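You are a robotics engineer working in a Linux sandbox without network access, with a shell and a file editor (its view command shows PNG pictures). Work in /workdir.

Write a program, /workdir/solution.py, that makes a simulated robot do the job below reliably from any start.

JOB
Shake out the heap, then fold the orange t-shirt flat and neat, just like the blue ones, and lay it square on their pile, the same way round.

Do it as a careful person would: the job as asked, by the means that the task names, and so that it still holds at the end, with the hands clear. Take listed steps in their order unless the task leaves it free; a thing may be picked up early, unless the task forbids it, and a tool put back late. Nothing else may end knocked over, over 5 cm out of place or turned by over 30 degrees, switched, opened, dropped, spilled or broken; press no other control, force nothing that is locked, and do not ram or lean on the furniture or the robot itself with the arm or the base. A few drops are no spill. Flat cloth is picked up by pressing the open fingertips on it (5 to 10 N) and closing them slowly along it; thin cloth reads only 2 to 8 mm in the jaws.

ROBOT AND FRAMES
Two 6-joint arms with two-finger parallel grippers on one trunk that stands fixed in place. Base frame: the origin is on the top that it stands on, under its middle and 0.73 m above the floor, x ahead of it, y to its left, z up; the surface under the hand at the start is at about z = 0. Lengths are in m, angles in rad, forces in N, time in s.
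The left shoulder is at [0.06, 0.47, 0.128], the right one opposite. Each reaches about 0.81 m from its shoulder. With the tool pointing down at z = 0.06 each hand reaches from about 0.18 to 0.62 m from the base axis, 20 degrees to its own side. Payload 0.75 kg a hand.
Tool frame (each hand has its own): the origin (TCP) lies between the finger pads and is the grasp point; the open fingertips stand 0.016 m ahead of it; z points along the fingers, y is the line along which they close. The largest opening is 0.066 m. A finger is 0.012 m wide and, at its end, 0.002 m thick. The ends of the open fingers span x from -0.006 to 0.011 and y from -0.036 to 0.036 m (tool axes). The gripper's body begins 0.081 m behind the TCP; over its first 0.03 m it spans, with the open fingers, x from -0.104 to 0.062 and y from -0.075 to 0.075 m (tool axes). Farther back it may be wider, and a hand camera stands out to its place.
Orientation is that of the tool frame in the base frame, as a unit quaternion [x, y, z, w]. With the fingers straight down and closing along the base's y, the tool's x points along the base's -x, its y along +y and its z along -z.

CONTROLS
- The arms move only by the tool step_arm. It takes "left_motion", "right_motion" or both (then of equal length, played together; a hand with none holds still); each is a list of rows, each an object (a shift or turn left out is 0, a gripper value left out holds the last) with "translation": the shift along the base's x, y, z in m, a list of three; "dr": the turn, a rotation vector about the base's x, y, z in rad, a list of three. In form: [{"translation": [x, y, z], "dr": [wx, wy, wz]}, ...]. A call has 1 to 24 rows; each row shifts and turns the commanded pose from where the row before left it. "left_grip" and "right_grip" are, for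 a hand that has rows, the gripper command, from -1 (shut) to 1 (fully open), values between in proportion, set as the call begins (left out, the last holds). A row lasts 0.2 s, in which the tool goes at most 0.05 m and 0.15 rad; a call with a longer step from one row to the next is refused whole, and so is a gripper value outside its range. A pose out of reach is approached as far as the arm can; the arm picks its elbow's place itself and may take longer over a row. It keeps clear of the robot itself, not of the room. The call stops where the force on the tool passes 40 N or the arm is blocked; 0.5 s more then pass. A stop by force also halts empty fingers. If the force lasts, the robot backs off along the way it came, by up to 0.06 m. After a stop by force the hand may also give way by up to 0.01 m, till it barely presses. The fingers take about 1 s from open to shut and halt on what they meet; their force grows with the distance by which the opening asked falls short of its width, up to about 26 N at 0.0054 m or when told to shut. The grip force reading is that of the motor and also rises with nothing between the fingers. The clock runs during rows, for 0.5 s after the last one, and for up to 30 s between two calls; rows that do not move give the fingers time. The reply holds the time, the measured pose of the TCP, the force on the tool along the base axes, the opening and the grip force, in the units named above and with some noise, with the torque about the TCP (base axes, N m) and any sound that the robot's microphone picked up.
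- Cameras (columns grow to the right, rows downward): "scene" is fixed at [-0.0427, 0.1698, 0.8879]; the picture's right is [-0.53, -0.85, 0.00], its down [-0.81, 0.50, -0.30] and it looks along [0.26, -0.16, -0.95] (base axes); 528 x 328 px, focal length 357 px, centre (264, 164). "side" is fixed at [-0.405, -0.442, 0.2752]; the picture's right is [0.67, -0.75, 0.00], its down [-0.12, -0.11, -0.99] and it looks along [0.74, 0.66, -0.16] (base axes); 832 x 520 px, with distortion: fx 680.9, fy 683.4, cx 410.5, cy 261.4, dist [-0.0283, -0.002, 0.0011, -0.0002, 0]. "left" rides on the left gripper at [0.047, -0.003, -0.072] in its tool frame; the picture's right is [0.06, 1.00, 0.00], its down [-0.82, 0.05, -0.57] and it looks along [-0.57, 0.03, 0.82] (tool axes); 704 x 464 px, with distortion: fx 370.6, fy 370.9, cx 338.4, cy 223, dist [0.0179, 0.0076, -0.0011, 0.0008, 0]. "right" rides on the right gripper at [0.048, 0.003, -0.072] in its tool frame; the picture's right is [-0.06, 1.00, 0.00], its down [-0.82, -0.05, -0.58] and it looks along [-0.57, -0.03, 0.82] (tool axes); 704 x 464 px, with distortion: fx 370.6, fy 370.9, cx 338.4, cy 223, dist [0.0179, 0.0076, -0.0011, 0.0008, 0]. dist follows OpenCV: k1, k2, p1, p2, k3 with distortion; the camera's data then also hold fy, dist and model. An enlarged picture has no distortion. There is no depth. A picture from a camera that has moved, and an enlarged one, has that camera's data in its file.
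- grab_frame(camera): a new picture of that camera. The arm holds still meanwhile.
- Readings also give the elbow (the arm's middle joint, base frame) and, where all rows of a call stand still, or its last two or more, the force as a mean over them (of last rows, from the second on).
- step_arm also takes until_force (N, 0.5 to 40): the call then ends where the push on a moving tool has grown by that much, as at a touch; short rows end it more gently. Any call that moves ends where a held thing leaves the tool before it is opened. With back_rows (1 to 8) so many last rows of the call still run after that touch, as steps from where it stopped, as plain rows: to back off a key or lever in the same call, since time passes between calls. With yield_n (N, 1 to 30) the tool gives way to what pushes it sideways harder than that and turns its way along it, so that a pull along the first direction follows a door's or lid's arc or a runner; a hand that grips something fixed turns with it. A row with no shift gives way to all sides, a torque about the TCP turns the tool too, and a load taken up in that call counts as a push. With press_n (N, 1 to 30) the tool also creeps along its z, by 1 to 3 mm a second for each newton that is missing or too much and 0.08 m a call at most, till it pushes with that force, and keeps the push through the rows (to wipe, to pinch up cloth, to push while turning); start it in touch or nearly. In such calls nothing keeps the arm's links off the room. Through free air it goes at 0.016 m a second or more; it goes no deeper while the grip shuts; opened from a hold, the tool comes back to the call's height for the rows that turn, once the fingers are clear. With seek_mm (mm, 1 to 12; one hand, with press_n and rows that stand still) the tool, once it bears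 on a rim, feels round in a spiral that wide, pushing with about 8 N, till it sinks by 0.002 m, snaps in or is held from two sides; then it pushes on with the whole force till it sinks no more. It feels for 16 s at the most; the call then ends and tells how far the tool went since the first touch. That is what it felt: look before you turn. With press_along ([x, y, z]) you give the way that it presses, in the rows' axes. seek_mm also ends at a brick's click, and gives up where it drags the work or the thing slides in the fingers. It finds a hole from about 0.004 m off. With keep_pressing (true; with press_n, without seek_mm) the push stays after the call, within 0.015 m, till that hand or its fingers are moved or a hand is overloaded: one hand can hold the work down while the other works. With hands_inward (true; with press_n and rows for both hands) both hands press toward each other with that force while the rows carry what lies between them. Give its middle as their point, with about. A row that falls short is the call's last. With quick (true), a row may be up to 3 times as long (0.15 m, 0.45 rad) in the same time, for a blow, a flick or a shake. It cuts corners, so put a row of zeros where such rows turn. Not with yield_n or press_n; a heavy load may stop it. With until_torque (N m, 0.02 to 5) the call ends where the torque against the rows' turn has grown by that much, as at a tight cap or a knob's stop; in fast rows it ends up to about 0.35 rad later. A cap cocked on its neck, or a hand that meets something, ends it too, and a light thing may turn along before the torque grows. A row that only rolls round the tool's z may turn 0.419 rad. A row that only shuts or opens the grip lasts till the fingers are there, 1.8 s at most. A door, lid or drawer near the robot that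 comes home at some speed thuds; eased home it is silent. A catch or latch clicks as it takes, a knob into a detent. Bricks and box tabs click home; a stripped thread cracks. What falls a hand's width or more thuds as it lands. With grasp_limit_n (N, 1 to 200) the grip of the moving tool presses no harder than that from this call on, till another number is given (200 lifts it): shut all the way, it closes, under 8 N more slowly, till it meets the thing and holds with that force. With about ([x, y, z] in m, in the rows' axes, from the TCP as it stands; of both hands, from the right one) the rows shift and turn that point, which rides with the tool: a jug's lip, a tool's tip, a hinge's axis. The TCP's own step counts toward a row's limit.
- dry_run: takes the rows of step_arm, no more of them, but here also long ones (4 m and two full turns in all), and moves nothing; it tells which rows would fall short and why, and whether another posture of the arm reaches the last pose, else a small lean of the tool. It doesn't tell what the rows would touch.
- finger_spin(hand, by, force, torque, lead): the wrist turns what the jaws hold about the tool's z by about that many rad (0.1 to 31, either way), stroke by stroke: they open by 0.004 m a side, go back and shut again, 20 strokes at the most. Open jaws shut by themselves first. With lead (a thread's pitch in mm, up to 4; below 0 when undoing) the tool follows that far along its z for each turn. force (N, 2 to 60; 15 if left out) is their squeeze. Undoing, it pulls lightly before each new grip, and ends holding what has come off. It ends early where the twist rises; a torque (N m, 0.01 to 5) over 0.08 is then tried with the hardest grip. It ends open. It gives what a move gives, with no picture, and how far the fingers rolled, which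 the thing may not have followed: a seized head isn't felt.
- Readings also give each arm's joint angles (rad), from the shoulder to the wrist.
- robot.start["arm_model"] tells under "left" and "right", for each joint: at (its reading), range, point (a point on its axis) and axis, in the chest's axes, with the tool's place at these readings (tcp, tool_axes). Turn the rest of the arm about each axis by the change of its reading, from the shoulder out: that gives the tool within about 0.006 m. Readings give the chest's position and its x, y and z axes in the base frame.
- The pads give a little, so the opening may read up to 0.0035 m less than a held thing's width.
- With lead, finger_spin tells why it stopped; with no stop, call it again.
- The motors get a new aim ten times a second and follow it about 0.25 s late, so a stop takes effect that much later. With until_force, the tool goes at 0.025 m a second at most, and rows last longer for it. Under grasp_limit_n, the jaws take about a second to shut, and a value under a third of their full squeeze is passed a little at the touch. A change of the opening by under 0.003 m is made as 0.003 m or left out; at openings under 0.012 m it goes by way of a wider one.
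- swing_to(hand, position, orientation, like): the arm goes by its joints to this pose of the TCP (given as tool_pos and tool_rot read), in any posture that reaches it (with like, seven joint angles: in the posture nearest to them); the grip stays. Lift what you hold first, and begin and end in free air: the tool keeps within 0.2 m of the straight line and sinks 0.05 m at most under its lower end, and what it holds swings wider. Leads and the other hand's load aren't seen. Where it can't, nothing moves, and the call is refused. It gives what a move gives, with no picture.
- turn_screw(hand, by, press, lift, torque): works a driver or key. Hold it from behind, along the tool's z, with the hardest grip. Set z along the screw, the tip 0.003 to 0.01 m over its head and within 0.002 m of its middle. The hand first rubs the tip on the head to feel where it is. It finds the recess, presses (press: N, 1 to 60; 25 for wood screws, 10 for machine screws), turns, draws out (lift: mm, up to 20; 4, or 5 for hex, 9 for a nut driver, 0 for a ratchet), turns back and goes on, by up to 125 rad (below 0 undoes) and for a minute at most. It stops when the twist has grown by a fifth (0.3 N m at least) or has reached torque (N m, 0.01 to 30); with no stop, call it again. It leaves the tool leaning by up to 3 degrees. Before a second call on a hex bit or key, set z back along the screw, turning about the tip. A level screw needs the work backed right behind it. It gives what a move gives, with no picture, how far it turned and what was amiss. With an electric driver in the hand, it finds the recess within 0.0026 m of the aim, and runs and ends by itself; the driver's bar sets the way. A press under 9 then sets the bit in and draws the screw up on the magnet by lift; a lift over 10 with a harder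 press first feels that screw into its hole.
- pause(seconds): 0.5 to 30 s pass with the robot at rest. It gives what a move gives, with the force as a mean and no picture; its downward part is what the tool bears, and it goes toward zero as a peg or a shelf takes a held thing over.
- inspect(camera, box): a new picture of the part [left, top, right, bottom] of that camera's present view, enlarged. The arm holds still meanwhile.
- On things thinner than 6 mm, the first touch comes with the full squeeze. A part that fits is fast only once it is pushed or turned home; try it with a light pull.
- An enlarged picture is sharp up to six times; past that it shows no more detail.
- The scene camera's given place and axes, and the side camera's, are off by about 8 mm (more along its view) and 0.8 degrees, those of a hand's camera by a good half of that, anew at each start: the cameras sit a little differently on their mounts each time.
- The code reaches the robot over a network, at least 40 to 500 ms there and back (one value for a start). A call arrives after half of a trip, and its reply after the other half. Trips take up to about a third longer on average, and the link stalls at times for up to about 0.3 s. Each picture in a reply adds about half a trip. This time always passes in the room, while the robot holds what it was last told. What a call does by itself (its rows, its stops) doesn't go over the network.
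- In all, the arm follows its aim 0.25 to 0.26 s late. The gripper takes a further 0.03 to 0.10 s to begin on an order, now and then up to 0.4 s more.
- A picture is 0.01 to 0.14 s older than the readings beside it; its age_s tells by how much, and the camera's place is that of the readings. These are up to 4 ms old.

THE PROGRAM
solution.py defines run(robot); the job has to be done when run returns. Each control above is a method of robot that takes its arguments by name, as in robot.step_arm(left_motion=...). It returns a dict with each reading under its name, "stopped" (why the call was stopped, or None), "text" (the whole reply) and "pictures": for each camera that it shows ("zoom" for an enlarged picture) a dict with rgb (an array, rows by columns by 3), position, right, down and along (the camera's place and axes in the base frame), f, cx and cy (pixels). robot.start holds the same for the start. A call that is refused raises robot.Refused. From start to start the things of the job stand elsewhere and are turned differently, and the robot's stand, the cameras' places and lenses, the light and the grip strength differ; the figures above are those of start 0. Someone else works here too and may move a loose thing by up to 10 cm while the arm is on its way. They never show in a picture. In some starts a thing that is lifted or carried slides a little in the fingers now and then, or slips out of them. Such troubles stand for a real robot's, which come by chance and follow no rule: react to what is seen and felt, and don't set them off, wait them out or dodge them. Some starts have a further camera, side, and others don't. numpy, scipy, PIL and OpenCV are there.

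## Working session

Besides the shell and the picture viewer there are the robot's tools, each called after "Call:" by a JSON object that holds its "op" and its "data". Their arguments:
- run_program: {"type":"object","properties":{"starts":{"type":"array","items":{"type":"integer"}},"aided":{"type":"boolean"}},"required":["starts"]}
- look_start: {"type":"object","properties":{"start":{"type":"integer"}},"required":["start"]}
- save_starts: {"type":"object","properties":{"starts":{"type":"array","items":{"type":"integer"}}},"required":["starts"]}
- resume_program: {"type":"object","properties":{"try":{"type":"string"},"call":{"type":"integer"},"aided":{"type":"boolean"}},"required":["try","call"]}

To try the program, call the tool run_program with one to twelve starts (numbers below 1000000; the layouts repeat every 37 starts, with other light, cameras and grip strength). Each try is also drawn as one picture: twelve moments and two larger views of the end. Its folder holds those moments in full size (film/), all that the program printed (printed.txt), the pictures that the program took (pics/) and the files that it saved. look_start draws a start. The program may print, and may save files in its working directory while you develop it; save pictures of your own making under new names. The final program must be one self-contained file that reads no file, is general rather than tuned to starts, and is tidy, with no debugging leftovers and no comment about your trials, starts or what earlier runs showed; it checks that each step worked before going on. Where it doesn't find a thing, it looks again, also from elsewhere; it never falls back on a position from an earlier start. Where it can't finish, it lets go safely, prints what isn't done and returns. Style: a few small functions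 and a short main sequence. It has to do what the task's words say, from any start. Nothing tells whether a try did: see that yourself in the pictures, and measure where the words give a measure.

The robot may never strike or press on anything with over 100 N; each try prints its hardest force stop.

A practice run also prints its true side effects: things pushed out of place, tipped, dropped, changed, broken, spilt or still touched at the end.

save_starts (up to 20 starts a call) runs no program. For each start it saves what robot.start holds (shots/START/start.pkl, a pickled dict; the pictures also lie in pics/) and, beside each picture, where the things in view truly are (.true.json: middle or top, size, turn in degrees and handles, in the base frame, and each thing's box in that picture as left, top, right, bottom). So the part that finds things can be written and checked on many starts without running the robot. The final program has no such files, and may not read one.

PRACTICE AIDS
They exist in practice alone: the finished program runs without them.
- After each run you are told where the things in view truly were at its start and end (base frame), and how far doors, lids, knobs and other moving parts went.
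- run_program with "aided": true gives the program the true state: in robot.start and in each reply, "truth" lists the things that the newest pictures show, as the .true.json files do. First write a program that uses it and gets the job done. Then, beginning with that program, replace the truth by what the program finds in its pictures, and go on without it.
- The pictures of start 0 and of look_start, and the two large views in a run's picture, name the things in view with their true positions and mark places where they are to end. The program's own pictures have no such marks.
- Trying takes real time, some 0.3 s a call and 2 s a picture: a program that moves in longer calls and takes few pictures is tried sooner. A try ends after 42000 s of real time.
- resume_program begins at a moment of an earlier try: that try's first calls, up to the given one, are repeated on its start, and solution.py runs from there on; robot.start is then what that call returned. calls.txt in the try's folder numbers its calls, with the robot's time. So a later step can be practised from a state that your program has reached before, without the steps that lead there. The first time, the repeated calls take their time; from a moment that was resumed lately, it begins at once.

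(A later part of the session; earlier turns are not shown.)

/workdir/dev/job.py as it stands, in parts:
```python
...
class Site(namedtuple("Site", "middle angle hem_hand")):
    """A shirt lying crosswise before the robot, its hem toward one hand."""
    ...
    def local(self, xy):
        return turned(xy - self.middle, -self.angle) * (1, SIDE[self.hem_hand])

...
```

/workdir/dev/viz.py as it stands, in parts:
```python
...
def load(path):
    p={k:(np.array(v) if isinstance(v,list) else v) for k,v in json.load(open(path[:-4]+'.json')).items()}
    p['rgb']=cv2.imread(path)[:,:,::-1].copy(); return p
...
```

```bash
cd /workdir; sed -n 760,1040p dev/job.py; cat dev/batch.py
```

```text
    site = fold = None
    for tolerance in np.linspace(1, 1.7, 14):
        hem_hand, fit, rumpled = take_side(arms, table, site, fold)
        if not hem_hand:
            site = fold = None
            shake_out(arms, table)
        elif fold and rumpled < 1.3 * tolerance and abs(fit[4] - HALF_WIDTH) < 0.015 * tolerance:
            fold_side(arms, table, site_of(fit), 1, HALF_WIDTH + 0.6 * (HALF_WIDTH - fit[4]))
            return site_of(fit)
        else:
            site, ready = lay_sideways(arms, table, table.sites[hem_hand], tolerance)
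            fold = HALF_WIDTH if ready else None
            if ready:
                fold_side(arms, table, site, -1, HALF_WIDTH)
            else:
                put_down(arms)
    raise Setback("the shirt would not lie flat")


def slide(arms, hand, site, goal, b=0.0):
    """Press the open fingers on the shirt's middle line, b from the site's middle, and slide it to the goal."""
    turn = goal.angle - site.angle
    spot = site.point(0, b), -SIDE[hand] - turn / 2
    arms.hover({hand: spot}, FULL_GAP)
    arms.touch({hand: spot}, 0.004)
    arms.press({hand: [arms.pose(hand, goal.point(0, b), arms.aim[hand][2], spot[1] + turn)]}, step=0.02)
    arms.let_go([hand], FULL_GAP)


def squared(cloth, site):
    """The site of the smallest rectangle round the cloth, and that rectangle's size."""
    middle, _, degrees = cv2.minAreaRect(GRID[cloth].astype(np.float32))
    site = Site(np.array(middle), np.unwrap([site.angle, np.radians(degrees)], period=np.pi / 2)[1], site.hem_hand)
    return site, np.ptp(site.local(GRID[cloth]), axis=0) + CELL


def corner(cloth, site, side, end, inside):
    """The spot, in the site's axes, that lies so far inside one side and one end of the cloth."""
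    a, b = (site.local(GRID[cloth]) * (side, end)).T
    line = np.percentile(a[abs(np.percentile(b, 97) - 0.03 - b) < 0.015], 98) + 0.004 - inside[0]
    return np.array([line, np.percentile(b[abs(line - a) < 0.008], 99) + 0.002 - inside[1]]) * (side, end)


def edge_grip(hand, across, inward, pitch):
    """The tilt of a hand on an edge that runs along across from the right hand: inward along it, and by pitch to its left."""
    return turned(np.array([-SIDE[hand] * inward, pitch]), across)


def fold_in_half(arms, table, site):
    """Slide the hem to where both hands reach it, draw the shirt back by it, and lay it on the shoulders."""
    far, near = site.hem_hand, OTHER[site.hem_hand]
    goal = Site((0.21, -0.135 * SIDE[far]) - arms.offset[near], 0.0, far)
    slide(arms, near, site, goal, -0.13)
    cloth, _ = table.look()
    site, size = squared(cloth, goal)
    note("strip", site.middle.round(3), round(site.angle, 3), size.round(3), "fill", round(area(cloth) / size.prod(), 2))
    require(0.19 < size[0] < 0.24 and size[1] > 0.45, "the sides are not folded in neatly")
    across, sides, inward = site.angle + np.pi * (far == "right"), {near: -1, far: 1}, {near: 0.1, far: 0.45}
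    holds = {h: corner(cloth, site, side, 1, (0.024, 0.018)) for h, side in sides.items()}
    spots = {h: (site.point(*q), site.angle, edge_grip(h, across, inward[h], -0.12)) for h, q in holds.items()}
    require(arms.take(spots, cloth, 0.045, 0.0015), "the hem could not be picked up")
    starts = np.array([site.local(arms.tip(h)[:2]) for h in sides])

    def lead(way):
        paths = {h: [arms.pose(h, site.point(*q[i]), z, site.angle, edge_grip(h, across, inward[h], pitch)) for q, z, pitch in way]
                 for i, h in enumerate(sides)}
        arms.carry(paths, step=0.045)
        arms.settle({h: path[-1] for h, path in paths.items()})
    lead([(starts + (0, 0.03), 0.04, 0), (starts + (0, 0.18), 0.06, -0.2)])
    starts += (0, 0.18)
    shoulder = corner(table.look()[0], site, 1, -1, (0.028, 0.058))
    way = shoulder - holds[far] - (0, 0.18)
    note("way", way.round(3))
    way = np.clip(way, (-0.05, -0.44), (0.05, -0.33))
    ends = starts[1] + way + turned(starts - starts[1], direction(way) + np.pi / 2)
    lead([(starts + part * (ends - starts), z, pitch) for part, z, pitch in ((0.2, 0.15, 0), (0.5, 0.17, 0.2), (0.78, 0.135, 0.5), (0.95, 0.07, 0.6), (1, 0.022, 0.6))])
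    arms.let_go(brush=site.point(0, -0.035) - site.middle)
    return site


def side_grip(hand, middle, across, turn, grip=(0, 0)):
    """The pose of a hand that has one side of the folded shirt between its fingers, the shirt turned over by turn.

    The fingertips are at grip (outward, toward the fold) from middle."""
    inward, to_fold = at(-SIDE[hand] * heading(across), 0), at(np.cos(turn) * heading(across + np.pi / 2), -np.sin(turn))
    tip, (c, s) = middle - grip[0] * inward + grip[1] * to_fold, heading(SKEW[hand])
    tilt = np.array(within_reach(tip - SHOULDER[hand], None, (c * inward + s * to_fold)[:2])[1:])
    yaw = direction(tilted(-tilt).apply(SIDE[hand] * (c * to_fold - s * inward)))
    return np.array([*tip, np.unwrap([across + SIDE[hand] * (np.pi / 2 - turn), yaw])[1], *tilt])


def drop_from(arms, hand, cloth, view, site, planned):
    """The length of the folded shirt from the fingertip that lies on it to its fold."""
    tip, ahead = arms.tip(hand)[:2], heading(direction(arms.aim[hand][4:]))
    finger = GRID[grown(grown(cloth, 0.03), -0.034) & ~cloth & view.any(2) & (norm(GRID - tip, axis=2) < 0.045)]
    if len(finger) < 10:
        return planned
    seen = site.local(finger[np.argsort(finger @ ahead)[-10:]].mean(0))
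    a, b = site.local(GRID[cloth]).T
    fold = np.percentile(b[np.argsort(abs(a - 0.7 * seen[0]))[:1500]], 99) + CELL
    note("finger", hand, seen.round(3), site.local(tip).round(3), round(fold, 3), "drop", round(fold - seen[1], 3), round(planned, 3))
    return np.clip(fold - seen[1], planned - 0.03, planned + 0.03)


def take_shoulders(arms, table, site):
    """Slip a finger under each side of the folded shirt, just short of its hem. Returns its length and each hand's drop."""
    for _ in range(3):
        cloth, _ = table.look()
        site, size = squared(cloth, site)
        note("packet", site.middle.round(3), round(site.angle, 3), size.round(3), "fill", round(area(cloth) / size.prod(), 2))
        require(all(abs(size - (0.22, 0.255)) < 0.03), "the shirt is not folded to the size of the others")
        across, spots = site.angle % np.pi, {}
        b = np.clip(2 * size[1] - 0.45, 0.056, 0.09) - size[1] / 2
        row = GRID[cloth & (abs(site.local(GRID)[..., 1] - b) < 0.01)]
        for h in HANDS:
            edge = row[np.argmax(SIDE[h] * row @ heading(across))]
            xy = site.point(site.local(edge)[0], b) + SIDE[h] * 0.012 * heading(across)
            _, _, _, yaw, *tilt = side_grip(h, at(xy, 0.02), across, 0)
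            spots[h] = xy, yaw, tilt
        if arms.scoop(spots, {h: -SIDE[h] * 0.052 * heading(across) for h in HANDS}):
            cloth, view = table.look()
            return size[1], {h: drop_from(arms, h, cloth, view, site, size[1] / 2 - b) for h in HANDS}
        for h in sorted(HANDS, key=arms.holds):
            arms.slip_out(h, 0.03)
    raise Setback("the folded shirt could not be picked up")


def turn_collar_away(arms, table, site, pile):
    """Slide the folded shirt round to where each hand gets at one side, the left one clear of the pile."""
    middles = np.linspace((0.245, -0.04), (0.19, -0.18), 15)
    middle = middles[np.argmin(np.maximum(pile.local(middles + (0.14, 0.23))[:, 0], -0.16))]
    hand = OTHER[site.hem_hand]
    goal = Site(middle - arms.offset[hand], 1.78 - np.pi * (site.hem_hand == "right"), site.hem_hand)
    for _ in range(3):
        site, _ = squared(table.look()[0], site)
        if abs(site.angle - goal.angle) < 0.14:
            break
        slide(arms, hand, site, goal)
        site = goal
    return site


def lay_on_pile(arms, table, site, pile):
    """Lift the shirt by its shoulders, which turns its front up, and draw it onto the pile, the fold first."""
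    length, drops = take_shoulders(arms, table, turn_collar_away(arms, table, site, pile))
    arms.offset = {h: np.zeros(2) for h in HANDS}
    drop, uneven = (drops["left"] + drops["right"]) / 2, np.arcsin((drops["right"] - drops["left"]) / norm(arms.apart()))
    held, across = (arms.tip("left") + arms.tip("right"))[:2] / 2, direction(arms.apart()) - uneven
    grips = {h: (norm(arms.apart()) / 2 - 0.002) * heading(SIDE[h] * uneven) for h in HANDS}
    note("span", round(norm(arms.apart()), 3), round(drop, 3), round(uneven, 2))
    look(arms)

    def both(x, y, z, *turns):
        arm = side_grip("right", (x, y, z), *turns, grips["right"])[:3] - SHOULDER["right"]
        middle = (x, y, z) - at(arm, 0) * max(0, 1 - FARTHEST / norm(arm))
        return [side_grip(h, middle, *turns, grips[h]) for h in HANDS]

    def lead(way):
        paths = dict(zip(HANDS, zip(*(both(*w) for w in way))))
        for rest in (0, -1, -1):  # a stretched arm may cut a move short
            with suppress(Setback):
                arms.carry({h: path[rest:] for h, path in paths.items()}, step=0.04)
                return {h: path[-1] for h, path in paths.items()}
            require(all(map(arms.holds, HANDS)), "the folded shirt slipped from the fingers")
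        raise Setback("the arms did not get to the pile")

    def rising(b, z, angle, turn):
        return [*held + b * heading(across + np.pi / 2), z, angle, turn]

    def landing(ahead, up, turn):
        return [*pile.point(0, length / 2 + (ahead - 1) * drop), PILE_TOP + up * drop, pile.angle, turn]
    lead([rising(0.02, 0.1, across, 0.7), rising(0.04, 0.19, min(across, 1.7), 1.25), rising(0, 0.1 + drop, 1.45, 1.7)])
    look(arms)
    arms.settle(lead(np.linspace(rising(0, 0.1 + drop, 1.45, 1.7), landing(1.1, 1.2, 1.9), 5)[1:]))
    arms.settle(lead([landing(1.08, 0.95, 2), landing(0.6, 0.7, 2.4), landing(0.2, 0.4, 2.9), landing(0, 0.14, np.pi)]))
    look(arms)
    arms.slip_out("right", PILE_TOP + 0.038)
    *middle, angle, turn = landing(0, 0.16, np.pi)
    end = side_grip("left", middle, angle, turn, grips["left"])
    if norm(end[:2] - arms.tip("left")[:2]) > 0.01:  # the right hand did not reach all the way
        arms.carry({"left": [moved(end, (0, 0, 0.01))]}, step=0.01)
        arms.settle({"left": end})
    arms.slip_out("left", PILE_TOP + 0.038)


def survey(arms, xy, z=PILE_TOP):
    """The left hand's view of the surroundings of xy from above, and the blue patch in it."""
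    yaw = direction(xy - SHOULDER["left"][:2])
    arms.go({"left": [arms.pose("left", xy - 0.175 * heading(yaw), 0.32, yaw)]}, FULL_GAP, 0.09)
    view = top_view(arms.robot.grab_frame(camera="left")["pictures"]["left"], z)
    return largest(blue(view)), view


def rough_pile(arms):
    for angle in (-0.55, 0.1, -1.1):
        top, _ = survey(arms, SHOULDER["left"][:2] + 0.5 * heading(angle))
        if area(top) > 0.01:
            top, view = survey(arms, GRID[top].mean(0))
            if 0.03 < area(top) < 0.07:
                break
    else:
        raise Setback("the blue pile was not found")
    shade = np.log(channels(view)[2] + 1)
    top = largest(top & (shade > np.median(shade[top]) - 0.35))
    middle, _, degrees = cv2.minAreaRect(GRID[top].astype(np.float32))
    lines = ndimage.gaussian_gradient_magnitude(shade, 1.5)
    ways = [Site(np.array(middle), np.radians((degrees + turn + 135) % 360 - 135), "right") for turn in (0, 90, 180, 270)]
    scores = [lines[norm(GRID - way.point(0, -0.055), axis=2) < 0.03].mean() for way in ways]
    note("collar", np.round(np.sort(scores) * 100, 1))
    return ways[np.argmax(scores)]


def find_pile(arms):
    """The pile, its fold taking the place of the hem: as it is seen from above, and as measured from close by."""
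    kept, arms.offset["left"] = arms.offset["left"], np.zeros(2)
    seen = pile = rough_pile(arms)
    top = filled(np.array([pile.point(*q) for q in np.vstack([FOLDED, FOLDED[::-1] * (-1, 1)])]))
    corners = []
    for q, turn, z in (FOLDED[3], -0.8, 0.1), (FOLDED[3], -0.8, 0.055), (FOLDED[1], 0.3, 0.055):
        xy, yaw = pile.point(*q), pile.angle + turn
        arms.go({"left": [arms.pose("left", xy - (0.02 + 0.5 * z) * heading(yaw), PILE_TOP + up, yaw) for up in (0.13, z)]}, step=0.07)
        arms.sight("left", xy, top, blue, PILE_TOP - 0.005)
        corners.append(xy + arms.offset["left"])
    arms.go({"left": [arms.shifted("left", (0, 0, 0.06)), arms.parked("left")]}, step=0.09)
    arms.offset["left"] = kept
    pile = pile._replace(angle=pile.angle + direction((pile.local(corners[1]) - pile.local(corners[2]))[::-1]) - direction((FOLDED[3] - FOLDED[1])[::-1]))
    pile = pile._replace(middle=pile.middle + corners[1] - pile.point(*FOLDED[3]))
    note("pile", pile.middle.round(3), round(np.degrees(pile.angle), 1), "seen", seen.middle.round(3), round(seen.angle, 3))
    return seen, pile


def check_pile(arms, pile):
    """Make sure from above that the shirt lies front up and square on the pile."""
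    uncovered, view = survey(arms, pile.middle, PILE_TOP + 0.02)
    arms.go({"left": [arms.parked("left")]}, step=0.09)
    cloth = largest(orange(view))
    require(area(cloth) > 0.03, "the shirt does not cover the pile")
    site, size = squared(cloth, pile)
    edges = abs(pile.local(site.middle)) + abs(size - PILE_SIZE) / 2
    note("result", pile.local(site.middle).round(3), round(site.angle - pile.angle, 3), size.round(3), "fill", round(area(cloth) / size.prod(), 2), "blue", round(area(uncovered), 4), shows_print(view, cloth))


def look(arms): pass


def start_over(arms):
    """Bring what the hands still hold to the middle of the table, and let go."""
    for holding in (False, True):
        hands = [h for h in HANDS if arms.holds(h) == holding]
        with suppress(Setback):
            if hands and holding:
                arms.go({h: [arms.shifted(h, (0, 0, max(0, 0.3 - arms.aim[h][2])))] + [arms.pose(h, (0.22, 0.1 * SIDE[h]), z) for z in (0.4, 0.12)] for h in hands})
        with suppress(Setback):
            if hands:
                arms.let_go(hands)


def main(robot):
    arms = Arms(robot)
    arms.go({h: [arms.pose(h, (0.3, 0.52 * SIDE[h]), 0.24)] for h in HANDS})
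    table = Table(arms)
    for _ in range(12):
        try:
            site = fold_in_half(arms, table, spread_and_fold_sides(arms, table))
            seen, pile = find_pile(arms)
            lay_on_pile(arms, table, site, pile)
            check_pile(arms, seen)
            return
        except Setback as e:
            note("SETBACK", e)
            start_over(arms)
import sys, traceback; sys.path.insert(0,'/workdir/dev')
import job
from job import *
from spy import Spy
def run(robot):
    robot=Spy(robot,limit=370); job.note=robot.note
    job.look=lambda a:[robot.grab_frame(camera=c) for c in("side","scene") if c in robot.start["pictures"]]
    half,lay=job.fold_in_half,job.lay_sideways
    rng=np.random.default_rng(int(robot.start['left_tool_pos'][0]*1e4)); todo=[(k,s) for k in (0,0.02,0.04) for s in (0.05,0.15,0.25)]; rng.shuffle(todo)
    def half2(*a): robot.limit=490; return half(*a)
    def lay2(arms,table,site,tol):
        holds=np.array([site.point(0.02-a,b) for a,b in HOLDS])
        ends={h:holds.mean(0)+0.345/norm(holds[0]-holds[1])*(p-holds.mean(0)) for (h,_),p in zip(site.holds(),holds)}
        robot.note('APART',round(norm(arms.apart()),3))
        if 0.32<norm(arms.apart())<0.375 and robot.last['time_s']<200:
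            while todo:
                k,s=todo.pop()
                job.shake_and_lay(arms,ends,site.point(0.265,-0.128),site.angle-s*SIDE[site.hem_hand],k)
                job.as_laid(arms,table,site,f'{s}/{k}/0')
                for i,(a,b) in enumerate(((0.0,0.05),(0.01,-0.075))):
                    try: arms.carry({h:[arms.shifted(h,at(site.point(a,b)-site.middle,0)) ] for h in HANDS},step=0.025)
                    except Setback as e: robot.note('drag',e)
                    job.as_laid(arms,table,site,f'{s}/{k}/{i+1}')
            arms.carry({h:[arms.pose(h,ends[h],0.05,site.yaw(h),lean_back(ends[h]))] for h in HANDS})
        return lay(arms,table,site,tol)
    job.fold_in_half,job.lay_sideways=half2,lay2
    try: job.main(robot); job.look(None)
    except Exception: robot.note('EXC',traceback.format_exc()[-400:])
```

```bash
cd /workdir; cat dev/spy.py; cat dev/keep; ls runs | tail -30; ls runs/043_start11 keep | head -60; head -50 runs/043_start11/calls.txt
```

```text
"""Development wrapper: logs each call to log.txt instead of printing."""
import time, json, numpy as np
class Spy:
    def __init__(s, robot, limit=1e9):
        s.limit=limit
        s.r=robot; s.start=robot.start; s.Refused=robot.Refused; s.f=open('log.txt','w',buffering=1); s.n=0; s.t0=time.time(); s.truth=None; s.last=robot.start
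        s.see(robot.start)
    def see(s,r):
        for t in r.get('truth') or []:
            if 'orange' in t['name']:
                s.truth=t; s.note('   TRUTH',json.dumps({k:t[k] for k in t if k not in('name','box')}))
            if 'blue' in t['name'] and t['centre'][2]>0.035 and (t['centre'],t['yaw'])!=s.__dict__.get('blue'):
                s.blue=t['centre'],t['yaw']; s.note('   BLUE',json.dumps(s.blue))
    def note(s,*a): print(*a,file=s.f)
    def __getattr__(s,name):
        fn=getattr(s.r,name)
        def w(**k):
            if s.last['time_s']-s.start['time_s']>s.limit and name=='step_arm': raise TimeoutError
            r=fn(**k); s.n+=1
            d={a:(len(b) if a.endswith('motion') else (round(b,2) if isinstance(b,float) else b)) for a,b in k.items() if a!='press_along'}
            m=f"{s.n} {name} {' '.join(f'{a}={b}' for a,b in d.items())} w={time.time()-s.t0:.0f}".replace('_motion','')
            if 'left_tool_pos' in r:
                s.last=r; m+=f" t={r['time_s']}"
                for h in ('left','right'):
                    if h+'_motion' in k: m+=f" {h[0].upper()}{r[h+'_tool_pos']} F{r[h+'_ft_force']} q={r[h+'_joint angles'][6]:.1f} n={r[h+'_gripper_force']:.0f} g={r[h+'_finger_gap']}"
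                x=[l for l in r['text'].split('\n') if not l.startswith(('left_','right_','chest','time_s','stops so')) and 'joints allow' not in l]
                if x: m+=' !! '+' | '.join(x)[:260]
            s.note(m); s.see(r); return r
        return w
#!/bin/bash
# keep RUN: copy a run's scene and hand pictures to a place that survives
cd /workdir; for d in runs/$1*; do k=keep/$(basename $d); mkdir -p $k; cp -n $d/pics/* $k/ 2>/dev/null; done; du -sh keep
041_start20
041_start24
041_start26
041_start3
041_start5
041_start7
042_start0
042_start1
042_start10
042_start11
042_start13
042_start16
042_start21
042_start26
042_start3
042_start4
042_start5
042_start9
043_start0
043_start10
043_start11
043_start21
043_start26
043_start3
043_start39
043_start43
043_start44
043_start49
043_start5
043_start59
keep:
040_start0
040_start1
040_start10
040_start15
040_start16
040_start2
040_start22
040_start3
040_start5
040_start6
040_start7
040_start8
041_start0
041_start10
041_start15
041_start16
041_start18
041_start2
041_start20
041_start24
041_start26
041_start3
041_start5
041_start7
042_start0
042_start1
042_start10
042_start11
042_start13
042_start16
042_start21
042_start26
042_start3
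042_start4
042_start5
042_start9
043_start0
043_start10
043_start11
043_start21
043_start26
043_start3
043_start39
043_start43
043_start44
043_start49
043_start5
043_start59

runs/043_start11:
calls.txt
film
film.png
log.txt
pics
printed.txt
solution.py
1 2.9 s step_arm
2 3.2 s grab_frame
3 6.5 s step_arm
4 6.8 s grab_frame
5 9.9 s step_arm
6 10.6 s grab_frame
7 11.0 s grab_frame
8 13.4 s step_arm
9 14.3 s step_arm
10 16.5 s step_arm
11 21.3 s step_arm
12 23.1 s step_arm
13 26.7 s step_arm
14 29.4 s step_arm
15 29.7 s grab_frame
16 32.7 s step_arm
17 33.0 s grab_frame
18 35.9 s step_arm
19 38.3 s step_arm
20 38.6 s grab_frame
21 39.9 s step_arm
22 42.1 s step_arm
23 48.7 s step_arm
24 54.2 s step_arm
25 54.5 s grab_frame
26 57.3 s step_arm
27 57.5 s grab_frame
28 58.7 s step_arm
29 61.0 s step_arm
30 64.1 s step_arm
31 66.5 s step_arm
32 69.4 s step_arm
33 73.6 s step_arm
34 74.5 s step_arm
35 77.5 s step_arm
36 77.8 s grab_frame
37 80.8 s step_arm
38 81.0 s grab_frame
39 83.9 s step_arm
40 87.5 s step_arm
41 87.8 s grab_frame
42 88.3 s grab_frame
43 89.5 s step_arm
44 91.6 s step_arm
45 98.2 s step_arm
46 100.8 s step_arm
47 102.9 s step_arm
48 107.7 s step_arm
49 108.0 s grab_frame
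50 111.1 s step_arm
```

```bash
cd /workdir; cat dev/fake.py; cat dev/fb.py; cat dev/judge.py; nproc; free -g
```

```text
"""Kinematic stand-in with a scripted cloth, only to catch coding errors before a slow run."""
import glob, pickle, json, sys, os, numpy as np, cv2, time
sys.path.insert(0,'/workdir/dev')
from scipy.spatial.transform import Rotation as R
import job, viz
from job import *
def ik(h,p,r):
    w=np.array(p)-r.apply([0,0,0.2])-SHOULDER[h]; b=np.arctan2(w[1],w[0]); d=norm(w)
    f=np.arctan2(np.hypot(*w[:2]),w[2])+np.arccos(min(1,d/0.606)); z=(R.from_euler('ZY',[b,f]).inv()*r).apply([0,0,1])
    return d,np.arccos(z[2]),np.arctan2(z[1],z[0]),np.hypot(*w[:2])
class Fake:
    class Refused(Exception): pass
    def __init__(s,n):
        s.start=pickle.load(open(f'/workdir/shots/{n}/start.pkl','rb')); s.s=dict(s.start); s.s['text']=''; s.warn=[]; s.trace={h:[] for h in HANDS}
        k=sorted(glob.glob(f'/workdir/keep/*_start{n}/002_scene.png')); v=top_view(viz.load(k[0]) if k else s.start['pictures']['scene']); s.cloth=largest(orange(v)&(GRID[...,0]>-0.03))
        s.bg=cv2.inpaint(v,grown(s.cloth,0.03).astype('u1'),5,cv2.INPAINT_NS); s.bg[~grown(v.any(2),-0.004)]=110; s.v=v
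    def step_arm(s,**k):
        s.s=dict(s.s); m=3 if k.get('quick') else 1; ns=set()
        for h in HANDS:
            rows=k.get(h+'_motion')
            if rows is None: assert h+'_grip' not in k; continue
            assert 1<=len(rows)<=24; ns.add(len(rows)); json.dumps(k)
            for r in rows:
                d,w=np.array(r.get('translation',[0,0,0])),np.array(r.get('dr',[0,0,0.]))
                assert norm(d)<=0.05*m and norm(w)<=0.15*m,(d,w)
                p=s.s[h+'_tool_pos']=(s.s[h+'_tool_pos']+d).round(5).tolist(); rot=R.from_rotvec(w)*R.from_quat(s.s[h+'_tool_rot']); s.s[h+'_tool_rot']=rot.as_quat().tolist()
                dd,pitch,roll,rad=ik(h,p,rot); s.trace[h].append(p); s.roll(h,p,rot)
                if not(0.15<dd<0.602 and pitch<2.15 and (abs(roll)<1.7 and pitch>0.15 or abs(np.sin(roll))*pitch<0.03) and rad>0.04): s.warn.append((s.s['time_s'],h[0],np.round([dd,pitch,roll,rad],2).tolist(),np.round(p,2).tolist()))
            if h+'_grip' in k:
                assert -1<=k[h+'_grip']<=1; s.s[h+'_finger_gap']=max(0.005,(k[h+'_grip']+1)*0.033); s.s[h+'_gripper_force']=26 if k[h+'_grip']==-1 else 0
        assert len(ns)==1; s.s['time_s']=round(s.s['time_s']+0.75+0.2*ns.pop(),1); return s.s
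    def roll(s,h,p,r):
        w=np.array(p)-r.apply([0,0,0.2])-SHOULDER[h]; b=np.arctan2(w[1],w[0])
        f=np.arctan2(np.hypot(*w[:2]),w[2])+np.arccos(min(1,norm(w)/0.606)); a,pitch,c=(R.from_euler('ZY',[b,f]).inv()*r).as_euler('ZYZ')
        if pitch<0.1 or abs(a)>2.5: c+=a
        q=np.unwrap([s.s[h+'_joint angles'][6],-SIDE[h]*c])[1]; s.s[h+'_joint angles']=[-SIDE[h]*b,0,0,0,0,0,q]
        if abs(q)>2.97: s.warn.append((s.s['time_s'],h[0],'ROLL',round(q,2)))
    def grab_frame(s,camera):
        p=dict(s.start['pictures'][camera])
        if camera in HANDS:
            r=R.from_quat(s.s[camera+'_tool_rot'])*R.from_quat(s.start[camera+'_tool_rot']).inv()
            p['position']=s.s[camera+'_tool_pos']+r.apply(p['position']-s.start[camera+'_tool_pos'])
            for a in('right','down','along'): p[a]=r.apply(p[a])
        H,W=p['rgb'].shape[:2]; u,v=np.meshgrid(np.arange(W)+.5,np.arange(H)+.5)
        d=((u-p['cx'])/p['f'])[...,None]*p['right']+((v-p['cy'])/p['f'])[...,None]*p['down']+p['along']
        P=(p['position']+d*((0.005-p['position'][2])/np.minimum(d[...,2:],-1e-3)))[...,:2]-((0.012,-0.008) if camera in HANDS else 0)
        t=s.bg.copy(); t[s.cloth]=(200,100,50); c=((GRID[0,0]-P)/CELL).astype('f4')
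        p['rgb']=cv2.remap(t,c[...,1],c[...,0],cv2.INTER_LINEAR,borderMode=cv2.BORDER_REPLICATE); return {'pictures':{camera:p}}
def F(arms): return arms.robot.__dict__.get("r",arms.robot)
def after(name,fn):
    f=getattr(job,name)
    def w(*a,**k): r=f(*a,**k); fn(*a,**k); return r
    setattr(job,name,w)
def flat(site,rho): 
    th=site.angle+(0 if site.hem_hand=='left' else np.pi); return fit_depth(np.array([*site.middle,th,np.pi if site.hem_hand=='left' else 0,rho]),GRID)>0
def trailed(arms,h,middle,length): F(arms).cloth=norm((GRID-(middle,-0.08))/(0.07,0.43*length),axis=2)<1
def laid(arms,ends,far,angle,k=0):
    fr=sys._getframe(2)
    if fr.f_code.co_name in("lay_sideways","lay2"): F(arms).cloth=flat(fr.f_locals['site'],0.3); return
    H,S=np.array([0.158,0.218]),np.array([-0.25,-0.12]); hh=HANDS[F(arms).variant]; a,b=arms.tip(hh)[:2],arms.tip(OTHER[hh])[:2]
    if hh=='right': H,S=H*(-1,1),S*(-1,1)
    th=direction(b-a)-direction(S-H); n=heading(direction(S-H)+np.pi/2); n*=np.sign(n[1])
    F(arms).cloth=fit_depth(np.array([*(a-turned(H,th)),th,direction(n),n@H]),GRID)>0; F(arms).D=F(arms).cloth
def folded(arms,table,site,sign,w=0): F(arms).cloth=flat(site,0.1)&((GRID-site.middle)@heading(site.angle)<(0.1 if sign>0 else 1)); F(arms).site=site
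def slid(arms,hand,site,goal,b=0):
    q=goal.local(GRID); F(arms).cloth=(abs(q[...,0])<0.1)&(abs(q[...,1])<(0.235 if b else 0.122))
after('slide',slid); after('trail',trailed); after('shake_and_lay',laid); after('fold_side',folded)
job.check_pile=lambda a,p:None
if __name__=='__main__':
    ims=[];L=[]
    for i,n in enumerate(sys.argv[1:]):
        log=[]; job.note=lambda *a:log.append(' '.join(map(str,a)))
        f=Fake(int(n.rstrip('lr'))); f.site=Site(np.zeros(2),0,'left'); f.variant=int(n[-1]=='r'); t=time.time(); job.main(f)
        print(n,'t',f.s['time_s'],'cpu',round(time.time()-t),[l for l in log if l.startswith(('SETBACK','site '+HANDS[f.variant]))],len(f.warn),list({w[0]:w for w in f.warn}.values())[:4])
        open('/tmp/fake.log','w').write('\n'.join(log))
        o=f.v[:,:,::-1].copy()
        for m,c in((f.D,(255,0,255)),(flat(f.site,0.3),(0,255,0))): o[m&~ndimage.binary_erosion(m,iterations=2)]=c
        for h,c in zip(HANDS,((255,255,0),(0,255,255))): cv2.polylines(o,[cells(np.array(f.trace[h])[:,:2])[:,::-1].copy()],False,c,1)
        ims.append(o[110:500]);L.append(n)
    viz.sheet(ims,4,'/workdir/pics/m0.png',size=(385,273),labels=L)
"""fb.py: run batch.py on the stand-in"""
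import sys,os; sys.path.insert(0,'/workdir/dev'); os.chdir('/tmp')
import fake,batch
from job import *
for v in (0,1):
    f=fake.Fake(22); f.site=Site(np.zeros(2),0,'left'); f.variant=v; batch.run(f); print(f.warn[:10],f.s['time_s'])
    os.system("grep -v -E 'step_arm|grab' /tmp/log.txt | tail -6 | cut -c1-160; grep -c laid /tmp/log.txt")
"""judge.py 'GLOB': the orange shirt's last true rectangle against the top blue one's (cm)"""
import sys,json,glob; sys.path.insert(0,'/workdir/dev')
from job import *
P=json.load(open('/workdir/dev/piles.json'))
for r in sorted(sum([glob.glob('/workdir/runs/'+g) for g in sys.argv[1].split(',')],[])):
    n=int(r.split('start')[1])%37; x,y,yaw=P[str(n)]; pile=Site(np.array([x,y]),yaw,'right'); lines=open(r+'/log.txt').readlines()
    T=[json.loads(l.split('TRUTH')[1]) for l in lines if 'TRUTH' in l]; B=[json.loads(l.split('BLUE')[1]) for l in lines if 'BLUE' in l]
    if not T or norm(np.array(T[-1]['centre'][:2])-(x,y))>0.12: continue
    def edges(t):
        c=100*pile.local(np.array(t['corners'])[:,:2]); e=c[1]-c[0]; turn=(np.degrees(np.arctan2(-e[1],e[0]))+45)%90-45
        a=np.sort(c[:,0]); b=np.sort(c[:,1]); return np.array([a[:2].mean(),a[2:].mean(),b[:2].mean(),b[2:].mean()]),turn
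    e,turn=edges(T[-1]); k=100*pile.local(np.array(T[-1]['neck'][:2]))
    s='%-14s near %5.1f far %5.1f collar %5.1f fold %5.1f turn %5.1f size %4.1f x %4.1f neck (%4.1f,%5.1f) top %.3f'%(r.split('/')[-1],*e,turn,e[1]-e[0],e[3]-e[2],k[0]-e[:2].mean(),k[1],T[-1]['top_z'])
    if B: s+=' | blue moved (%.1f,%.1f) %.0f'%(*100*(pile.local(np.array(B[-1][0][:2]))-pile.local(np.array(B[0][0][:2]))),B[-1][1]-B[0][1])
    print(s)
2
               total        used        free      shared  buff/cache   available
Mem:               3           0           3           0           0           3
Swap:              0           0           0
```

```bash
cd /workdir; grep -v -E 'TRUTH|BLUE|^side|^sight' runs/043_start11/log.txt | sed -E 's/ F\[[^]]*\]//g; s/ q=[-0-9.]+ n=[-0-9]+//g' | cut -c1-200 | awk 'NR<75 || NR>150' | head -260; cat runs/043_start11/printed.txt | head -30
```

```text
1 step_arm left=11 right=11 w=3 t=2.9 L[0.301, 0.5183, 0.2526] g=0.066 R[0.2997, -0.5199, 0.2638] g=0.066
2 grab_frame camera=scene w=3
3 step_arm right=12 right_grip=1.0 quick=True w=6 t=6.5 R[0.3303, -0.3146, 0.5189] g=0.066
4 grab_frame camera=right w=7
5 step_arm right=10 quick=True w=10 t=9.9 R[0.2889, -0.4193, 0.2062] g=0.066
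turn right [-0.012  0.026  0.009]
site left [0.212 0.023 0.   ] 0.0
site left [ 0.205 -0.002  0.209] 1.0
site right [ 0.205  0.006 -0.193] 0.8
6 grab_frame camera=scene w=11
7 grab_frame camera=scene w=11
8 step_arm right=7 right_grip=0.21 quick=True w=14 t=13.4 R[0.2181, -0.0214, 0.1505] g=0.04
9 step_arm right=1 w=18 t=14.3 R[0.2176, -0.0224, 0.1114] g=0.04
10 step_arm right=7 press_n=6 w=69 t=16.5 R[0.2172, -0.0221, 0.0582] g=0.04
11 step_arm right=5 right_grip=-1.0 press_n=6 w=228 t=21.3 R[0.217, -0.0216, 0.0369] g=0.0046
12 step_arm right=5 w=282 t=23.1 R[0.2174, -0.0216, 0.2461] g=0.0046
13 step_arm right=14 quick=True w=342 t=26.7 R[0.1912, -0.1786, 0.149] g=0.0046
14 step_arm right=9 right_grip=0.06 quick=True w=393 t=29.4 R[0.2877, -0.4173, 0.1966] g=0.0345
15 grab_frame camera=scene w=397
16 step_arm right=10 right_grip=1.0 quick=True w=401 t=32.7 R[0.3263, -0.3156, 0.5116] g=0.0655
17 grab_frame camera=right w=402
18 step_arm right=10 quick=True w=404 t=35.9 R[0.2883, -0.4183, 0.2012] g=0.0655
turn right [0.01  0.019 0.024]
tip [ 0.16277644 -0.01775726]
19 step_arm right=8 right_grip=0.21 quick=True w=407 t=38.3 R[0.1633, -0.0167, 0.0963] g=0.0395
20 grab_frame camera=right w=408
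21 step_arm right=1 w=413 t=39.9 R[0.1621, -0.0203, 0.0533] g=0.0395
22 step_arm right=7 press_n=6 w=463 t=42.1 R[0.1624, -0.0184, 0.0242] g=0.0394
23 step_arm right=5 right_grip=-1.0 press_n=6 w=610 t=48.7 R[0.1642, -0.0195, 0.0227] g=0.0034
24 step_arm right=24 quick=True w=693 t=54.2 R[0.2301, -0.3292, 0.1475] g=0.0032
25 grab_frame camera=scene w=698
tip [0.15172282 0.13009302]
26 step_arm left=9 left_grip=0.21 quick=True w=739 t=57.3 L[0.1528, 0.1315, 0.0981] g=0.04
27 grab_frame camera=left w=744
28 step_arm left=1 w=760 t=58.7 L[0.1515, 0.1219, 0.0564] g=0.04
29 step_arm left=7 press_n=6 w=800 t=61.0 L[0.1519, 0.1201, 0.0174] g=0.04
30 step_arm left=5 left_grip=-1.0 press_n=6 w=869 t=64.1 L[0.1516, 0.1201, 0.0174] g=0.0036
span 0.52
31 step_arm left=8 right=8 quick=True w=925 t=66.5 L[0.3856, 0.2746, 0.4238] g=0.0035 R[0.3879, -0.2399, 0.4261] g=0.0032
32 step_arm left=9 right=9 quick=True w=969 t=69.4 L[0.4552, 0.2743, 0.4504] g=0.0035 R[0.46, -0.2367, 0.4442] g=0.0032
33 step_arm left=17 right=17 w=1045 t=73.6 L[0.103, 0.2731, 0.056] g=0.0035 R[0.1046, -0.2381, 0.05] g=0.0032
34 step_arm left=1 right=1 w=1066 t=74.5 L[0.1017, 0.2633, 0.036] g=0.0035 R[0.1037, -0.2307, 0.0297] g=0.0032
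35 step_arm left=11 right=11 left_grip=0.06 right_grip=0.06 quick=True w=1104 t=77.5 L[0.2828, 0.4099, 0.1979] g=0.0355 R[0.288, -0.4217, 0.1974] g=0.0354
36 grab_frame camera=scene w=1105
37 step_arm right=10 right_grip=1.0 quick=True w=1108 t=80.8 R[0.3297, -0.3126, 0.511] g=0.066
38 grab_frame camera=right w=1109
39 step_arm right=10 quick=True w=1113 t=83.9 R[0.2921, -0.4207, 0.2012] g=0.066
turn right [0.029 0.008 0.043]
fit [0.076, 0.029, 2.327, 0.765, 0.006] 0.37 area 0.1 flaw 0.73
40 step_arm right=8 left=8 right_grip=0.09 left_grip=0.09 quick=True w=1117 t=87.5 L[0.3264, -0.0606, 0.0859] g=0.0355 R[0.0934, -0.2421, 0.0988] g=0.036
41 grab_frame camera=right w=1118
42 grab_frame camera=left w=1119
43 step_arm right=1 left=1 w=1121 t=89.5 L[0.3268, -0.0689, 0.0526] g=0.0355 R[0.0949, -0.2475, 0.0593] g=0.036
44 step_arm right=7 left=7 press_n=6 w=1145 t=91.6 L[0.3293, -0.0746, 0.0181] g=0.0354 R[0.0954, -0.2474, 0.0189] g=0.0361
45 step_arm right=5 left=5 right_grip=-1.0 left_grip=-1.0 press_n=6 w=1236 t=98.2 L[0.326, -0.0755, 0.0182] g=0.0049 R[0.0956, -0.2465, 0.0196] g=0.0029
APART 0.294
46 step_arm left=9 right=9 quick=True w=1274 t=100.8 L[0.407, 0.1213, 0.5426] g=0.0047 R[0.4022, -0.1874, 0.5181] g=0.0026
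47 step_arm left=5 right=5 quick=True w=1298 t=102.9 L[0.4797, 0.1187, 0.5715] g=0.0047 R[0.4709, -0.1943, 0.5481] g=0.0025
48 step_arm left=20 right=20 w=1372 t=107.7 L[0.0124, 0.1393, 0.0488] g=0.0046 R[0.0369, -0.1718, 0.051] g=0.0026
49 grab_frame camera=scene w=1376
laid [0.194, -0.006, 2.892, -0.061, 1.014] 0.39 s 0.15 flaw 0.77 astray 0.032 print False apart 0.311
50 step_arm right=10 left=10 w=1420 t=111.1 L[0.2223, 0.087, 0.0287] g=0.0046 R[0.0894, -0.184, 0.0349] g=0.0025
51 grab_frame camera=scene w=1424
crease -1 0.102 [-0.043  0.112] {'right': np.float64(0.004), 'left': np.float64(0.014)}
52 step_arm right=3 left=3 w=1447 t=112.9 L[0.2442, 0.0813, 0.0297] g=0.0046 R[0.0935, -0.1873, 0.034] g=0.0025
53 grab_frame camera=scene w=1451
crease -1 0.102 [-0.008  0.104] {'right': np.float64(0.001), 'left': np.float64(0.003)}
54 step_arm left=12 right=12 left_grip=0.06 right_grip=0.06 quick=True w=1489 t=117.8 L[0.2864, 0.4082, 0.1959] g=0.0346 R[0.2901, -0.4267, 0.1913] g=0.0345
55 grab_frame camera=scene w=1489
56 step_arm right=11 right_grip=1.0 quick=True w=1492 t=121.2 R[0.3292, -0.3137, 0.5131] g=0.0655
57 grab_frame camera=right w=1493
58 step_arm right=11 quick=True w=1495 t=124.5 R[0.2942, -0.4281, 0.2026] g=0.0655
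turn right [0.032 0.001 0.058]
fit [0.193, -0.0, 2.87, 0.008, 0.104] 0.51 area 0.129 flaw 1.02
125 step_arm left=5 right=5 left_grip=-1.0 right_grip=-1.0 w=2583 t=247.4 L[0.2929, 0.0561, 0.0303] g=0.0072 R[0.3059, -0.1058, 0.0258] g=0.0072
126 step_arm left=2 right=2 w=2604 t=248.6 L[0.2924, 0.0627, 0.0435] g=0.0072 R[0.3073, -0.1138, 0.0383] g=0.0072
127 step_arm left=20 press_n=5 w=2688 t=253.3 L[0.2859, 0.0926, 0.0471] g=0.0072
128 grab_frame camera=scene w=2693
finger left [-0.107 -0.07 ] [-0.102 -0.059] 0.119 drop 0.189 0.186
finger right [ 0.096 -0.059] [ 0.074 -0.049] 0.11 drop 0.169 0.186
span 0.183 0.179 -0.11
129 grab_frame camera=side w=2702
130 grab_frame camera=scene w=2709
131 step_arm left=13 right=13 w=2773 t=258.0 L[0.3085, 0.0855, 0.3001] g=0.0069 R[0.2819, -0.1101, 0.2687] g=0.0065
132 grab_frame camera=side w=2778
133 grab_frame camera=scene w=2783
134 step_arm left=13 right=13 w=2838 t=262.4 L[0.7165, 0.1786, 0.2798] g=0.0068 R[0.5739, 0.0552, 0.2601] g=0.0064
135 step_arm left=2 right=2 w=2856 t=263.6 L[0.7167, 0.1814, 0.2584] g=0.0068 R[0.5741, 0.0552, 0.2611] g=0.0064
136 step_arm left=2 right=2 w=2874 t=264.7 L[0.7145, 0.187, 0.2693] g=0.0069 R[0.5742, 0.0546, 0.2606] g=0.0064
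137 step_arm left=2 right=2 w=2891 t=265.9 L[0.7127, 0.1876, 0.2855] g=0.0069 R[0.574, 0.0541, 0.2594] g=0.0064
138 step_arm left=2 right=2 w=2909 t=267.1 L[0.7125, 0.1874, 0.2842] g=0.0069 R[0.5742, 0.0536, 0.269] g=0.0062
139 step_arm left=13 right=13 w=2970 t=270.5 L[0.6095, 0.3506, 0.0898] g=0.0065 R[0.4622, 0.2014, 0.0794] g=0.0062
140 step_arm left=2 right=2 w=2995 t=271.7 L[0.6046, 0.3534, 0.0765] g=0.0068 R[0.4626, 0.2071, 0.0841] g=0.0062
141 step_arm left=2 right=2 w=3021 t=272.9 L[0.6035, 0.3538, 0.0781] g=0.0065 R[0.4615, 0.2045, 0.0698] g=0.0064
142 step_arm left=2 right=2 w=3044 t=274.1 L[0.6023, 0.3539, 0.0818] g=0.0065 R[0.4614, 0.2049, 0.0756] g=0.0062
143 step_arm left=2 right=2 w=3067 t=275.2 L[0.6042, 0.3543, 0.0879] g=0.0065 R[0.4614, 0.2051, 0.0796] g=0.0062
144 grab_frame camera=side w=3073
145 grab_frame camera=scene w=3080
146 step_arm right=2 w=3104 t=277.2 R[0.4624, 0.2065, 0.1026] g=0.0062
147 step_arm right=2 w=3127 t=278.4 R[0.4607, 0.2035, 0.0819] g=0.0062
148 step_arm right=2 w=3150 t=279.6 R[0.4625, 0.2062, 0.1188] g=0.0062
149 step_arm right=2 w=3173 t=280.8 R[0.4607, 0.2032, 0.0803] g=0.0062
150 step_arm right=6 right_grip=0.21 w=3206 t=282.8 R[0.4355, 0.1602, 0.1034] g=0.0403
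151 step_arm right=15 right_grip=0.21 quick=True w=3276 t=286.6 R[0.291, -0.4145, 0.1993] g=0.0403
152 step_arm left=2 w=3296 t=287.7 L[0.6036, 0.3546, 0.0948] g=0.0065
153 step_arm left=2 w=3316 t=288.9 L[0.6043, 0.3547, 0.1002] g=0.0065
154 step_arm left=6 left_grip=0.21 w=3347 t=291.0 L[0.6145, 0.4083, 0.1182] g=0.0406
155 step_arm left=9 left_grip=0.21 quick=True w=3351 t=293.8 L[0.3, 0.4219, 0.1978] g=0.0406
156 step_arm left=3 left_grip=1.0 quick=True w=3353 t=295.2 L[0.409, 0.3107, 0.3376] g=0.066
157 grab_frame camera=left w=3353
158 step_arm left=3 quick=True w=3355 t=297.0 L[0.3006, 0.4174, 0.2056] g=0.066
result [0.013 0.013] 0.131 [0.236 0.237] fill 0.79 blue 0.0048 False
159 grab_frame camera=side w=3356
160 grab_frame camera=scene w=3356
```

```bash
cd /workdir; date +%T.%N; ls shots | wc -l; cat > /tmp/nb.py <<'E'
import sys,json,glob; sys.path.insert(0,'/workdir/dev')
from job import *
P=json.load(open('/workdir/dev/piles.json'))
for n in range(37):
    x,y,yaw=P[str(n)]; pile=Site(np.array([x,y]),yaw,'right'); T={}
    for f in glob.glob(f'/workdir/shots/{n}/pics/*.true.json'):
        d=json.load(open(f)); d=d if isinstance(d,list) else d.get('things',d)
        for t in d: T[t['name']]=t
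    print(n,np.round([x,y,np.degrees(yaw)],2),[(k[:18],pile.local(np.array((t.get('centre') or t.get('top'))[:2])).round(2).tolist(),t.get('size')) for k,t in T.items() if 'shirt' not in k and norm(np.array((t.get('centre') or t.get('top'))[:2])-(x,y))<0.5])
E
python3 /tmp/nb.py 2>&1 | cut -c1-260; cat dev/kin.py dev/landcheck.py; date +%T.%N
```

```text
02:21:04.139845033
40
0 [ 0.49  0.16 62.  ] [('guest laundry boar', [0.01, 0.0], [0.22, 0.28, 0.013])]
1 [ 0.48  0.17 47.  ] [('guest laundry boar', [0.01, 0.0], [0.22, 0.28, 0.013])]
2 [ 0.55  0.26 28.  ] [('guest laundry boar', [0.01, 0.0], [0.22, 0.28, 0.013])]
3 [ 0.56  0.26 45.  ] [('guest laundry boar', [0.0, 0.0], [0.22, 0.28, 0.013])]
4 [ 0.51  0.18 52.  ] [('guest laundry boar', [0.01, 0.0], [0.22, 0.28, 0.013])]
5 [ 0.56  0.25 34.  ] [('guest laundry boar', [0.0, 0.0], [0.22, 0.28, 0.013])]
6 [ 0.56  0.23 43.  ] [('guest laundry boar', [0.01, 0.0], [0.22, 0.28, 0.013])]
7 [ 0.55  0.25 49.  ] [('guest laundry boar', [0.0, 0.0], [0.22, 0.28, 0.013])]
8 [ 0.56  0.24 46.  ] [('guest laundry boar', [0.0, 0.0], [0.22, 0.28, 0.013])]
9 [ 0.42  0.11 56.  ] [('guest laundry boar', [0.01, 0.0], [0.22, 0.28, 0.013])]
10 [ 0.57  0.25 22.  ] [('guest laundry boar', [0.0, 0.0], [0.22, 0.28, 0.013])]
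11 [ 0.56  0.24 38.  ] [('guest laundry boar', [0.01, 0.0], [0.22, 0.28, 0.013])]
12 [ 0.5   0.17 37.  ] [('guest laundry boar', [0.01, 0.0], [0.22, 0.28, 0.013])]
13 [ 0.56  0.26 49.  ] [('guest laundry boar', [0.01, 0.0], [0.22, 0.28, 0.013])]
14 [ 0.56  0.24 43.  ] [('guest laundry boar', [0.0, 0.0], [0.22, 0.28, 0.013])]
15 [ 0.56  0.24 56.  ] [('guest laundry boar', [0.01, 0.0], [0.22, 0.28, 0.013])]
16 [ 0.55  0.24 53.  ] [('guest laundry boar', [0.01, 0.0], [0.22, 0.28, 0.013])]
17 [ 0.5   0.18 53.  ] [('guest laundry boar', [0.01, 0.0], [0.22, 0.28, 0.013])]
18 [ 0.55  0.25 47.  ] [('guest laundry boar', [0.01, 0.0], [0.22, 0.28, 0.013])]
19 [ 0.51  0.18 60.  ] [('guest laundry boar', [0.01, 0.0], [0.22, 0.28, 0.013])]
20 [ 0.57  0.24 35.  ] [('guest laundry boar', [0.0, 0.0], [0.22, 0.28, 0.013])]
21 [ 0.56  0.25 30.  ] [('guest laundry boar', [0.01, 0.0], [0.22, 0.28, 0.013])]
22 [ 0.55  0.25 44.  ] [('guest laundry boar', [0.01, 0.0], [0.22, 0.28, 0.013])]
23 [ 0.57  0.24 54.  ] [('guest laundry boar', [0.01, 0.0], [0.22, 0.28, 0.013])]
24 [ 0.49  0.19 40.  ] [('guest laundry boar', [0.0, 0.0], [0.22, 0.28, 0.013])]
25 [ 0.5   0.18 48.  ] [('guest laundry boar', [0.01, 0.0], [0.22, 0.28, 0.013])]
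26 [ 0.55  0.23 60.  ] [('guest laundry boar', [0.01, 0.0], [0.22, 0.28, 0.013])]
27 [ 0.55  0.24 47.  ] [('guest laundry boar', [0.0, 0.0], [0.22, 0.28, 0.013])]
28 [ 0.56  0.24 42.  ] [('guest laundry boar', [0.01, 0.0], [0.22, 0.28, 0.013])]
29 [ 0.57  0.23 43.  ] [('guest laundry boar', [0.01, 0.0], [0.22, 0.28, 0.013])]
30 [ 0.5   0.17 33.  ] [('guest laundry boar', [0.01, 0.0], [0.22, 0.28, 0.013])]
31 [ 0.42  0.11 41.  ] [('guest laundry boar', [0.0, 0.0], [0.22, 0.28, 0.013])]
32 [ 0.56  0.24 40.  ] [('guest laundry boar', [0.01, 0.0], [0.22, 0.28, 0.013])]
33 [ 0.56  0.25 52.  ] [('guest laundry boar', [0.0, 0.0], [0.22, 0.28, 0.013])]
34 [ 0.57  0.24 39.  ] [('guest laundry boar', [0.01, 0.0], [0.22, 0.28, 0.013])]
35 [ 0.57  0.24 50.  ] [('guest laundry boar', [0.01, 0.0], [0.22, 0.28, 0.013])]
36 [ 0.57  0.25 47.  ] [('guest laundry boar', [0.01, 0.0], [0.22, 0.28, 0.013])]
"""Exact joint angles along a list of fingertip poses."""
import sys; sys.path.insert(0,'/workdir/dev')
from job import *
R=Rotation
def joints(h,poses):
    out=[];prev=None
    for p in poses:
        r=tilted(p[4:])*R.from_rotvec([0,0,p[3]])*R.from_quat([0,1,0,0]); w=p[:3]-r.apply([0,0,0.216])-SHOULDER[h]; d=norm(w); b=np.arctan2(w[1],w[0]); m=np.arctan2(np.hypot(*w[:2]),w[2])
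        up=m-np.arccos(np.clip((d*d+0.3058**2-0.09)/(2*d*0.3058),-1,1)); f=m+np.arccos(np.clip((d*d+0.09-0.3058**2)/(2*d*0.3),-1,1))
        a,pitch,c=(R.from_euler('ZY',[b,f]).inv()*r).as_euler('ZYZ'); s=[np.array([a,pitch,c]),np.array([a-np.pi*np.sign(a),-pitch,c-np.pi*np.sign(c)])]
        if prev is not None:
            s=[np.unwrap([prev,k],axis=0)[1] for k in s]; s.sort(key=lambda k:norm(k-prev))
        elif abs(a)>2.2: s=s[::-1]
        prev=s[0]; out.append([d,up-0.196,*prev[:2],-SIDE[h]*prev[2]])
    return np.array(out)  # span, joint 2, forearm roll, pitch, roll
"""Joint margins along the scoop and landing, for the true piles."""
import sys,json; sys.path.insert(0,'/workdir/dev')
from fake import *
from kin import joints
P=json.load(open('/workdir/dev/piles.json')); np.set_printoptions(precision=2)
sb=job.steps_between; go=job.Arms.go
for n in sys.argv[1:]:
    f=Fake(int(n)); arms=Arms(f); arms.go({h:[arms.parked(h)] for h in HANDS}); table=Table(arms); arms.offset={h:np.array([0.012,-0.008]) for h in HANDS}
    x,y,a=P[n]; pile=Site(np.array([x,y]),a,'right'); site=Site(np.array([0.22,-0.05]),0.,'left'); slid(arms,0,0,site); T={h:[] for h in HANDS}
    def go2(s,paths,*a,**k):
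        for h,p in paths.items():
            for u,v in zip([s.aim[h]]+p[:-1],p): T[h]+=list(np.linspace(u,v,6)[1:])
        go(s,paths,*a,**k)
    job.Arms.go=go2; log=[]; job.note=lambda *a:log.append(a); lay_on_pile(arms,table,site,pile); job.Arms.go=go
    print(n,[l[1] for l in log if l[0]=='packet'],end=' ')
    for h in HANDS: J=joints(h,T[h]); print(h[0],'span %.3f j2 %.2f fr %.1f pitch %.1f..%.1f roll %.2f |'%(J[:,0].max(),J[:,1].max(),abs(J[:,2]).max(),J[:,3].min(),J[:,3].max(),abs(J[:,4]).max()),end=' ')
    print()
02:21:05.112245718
```

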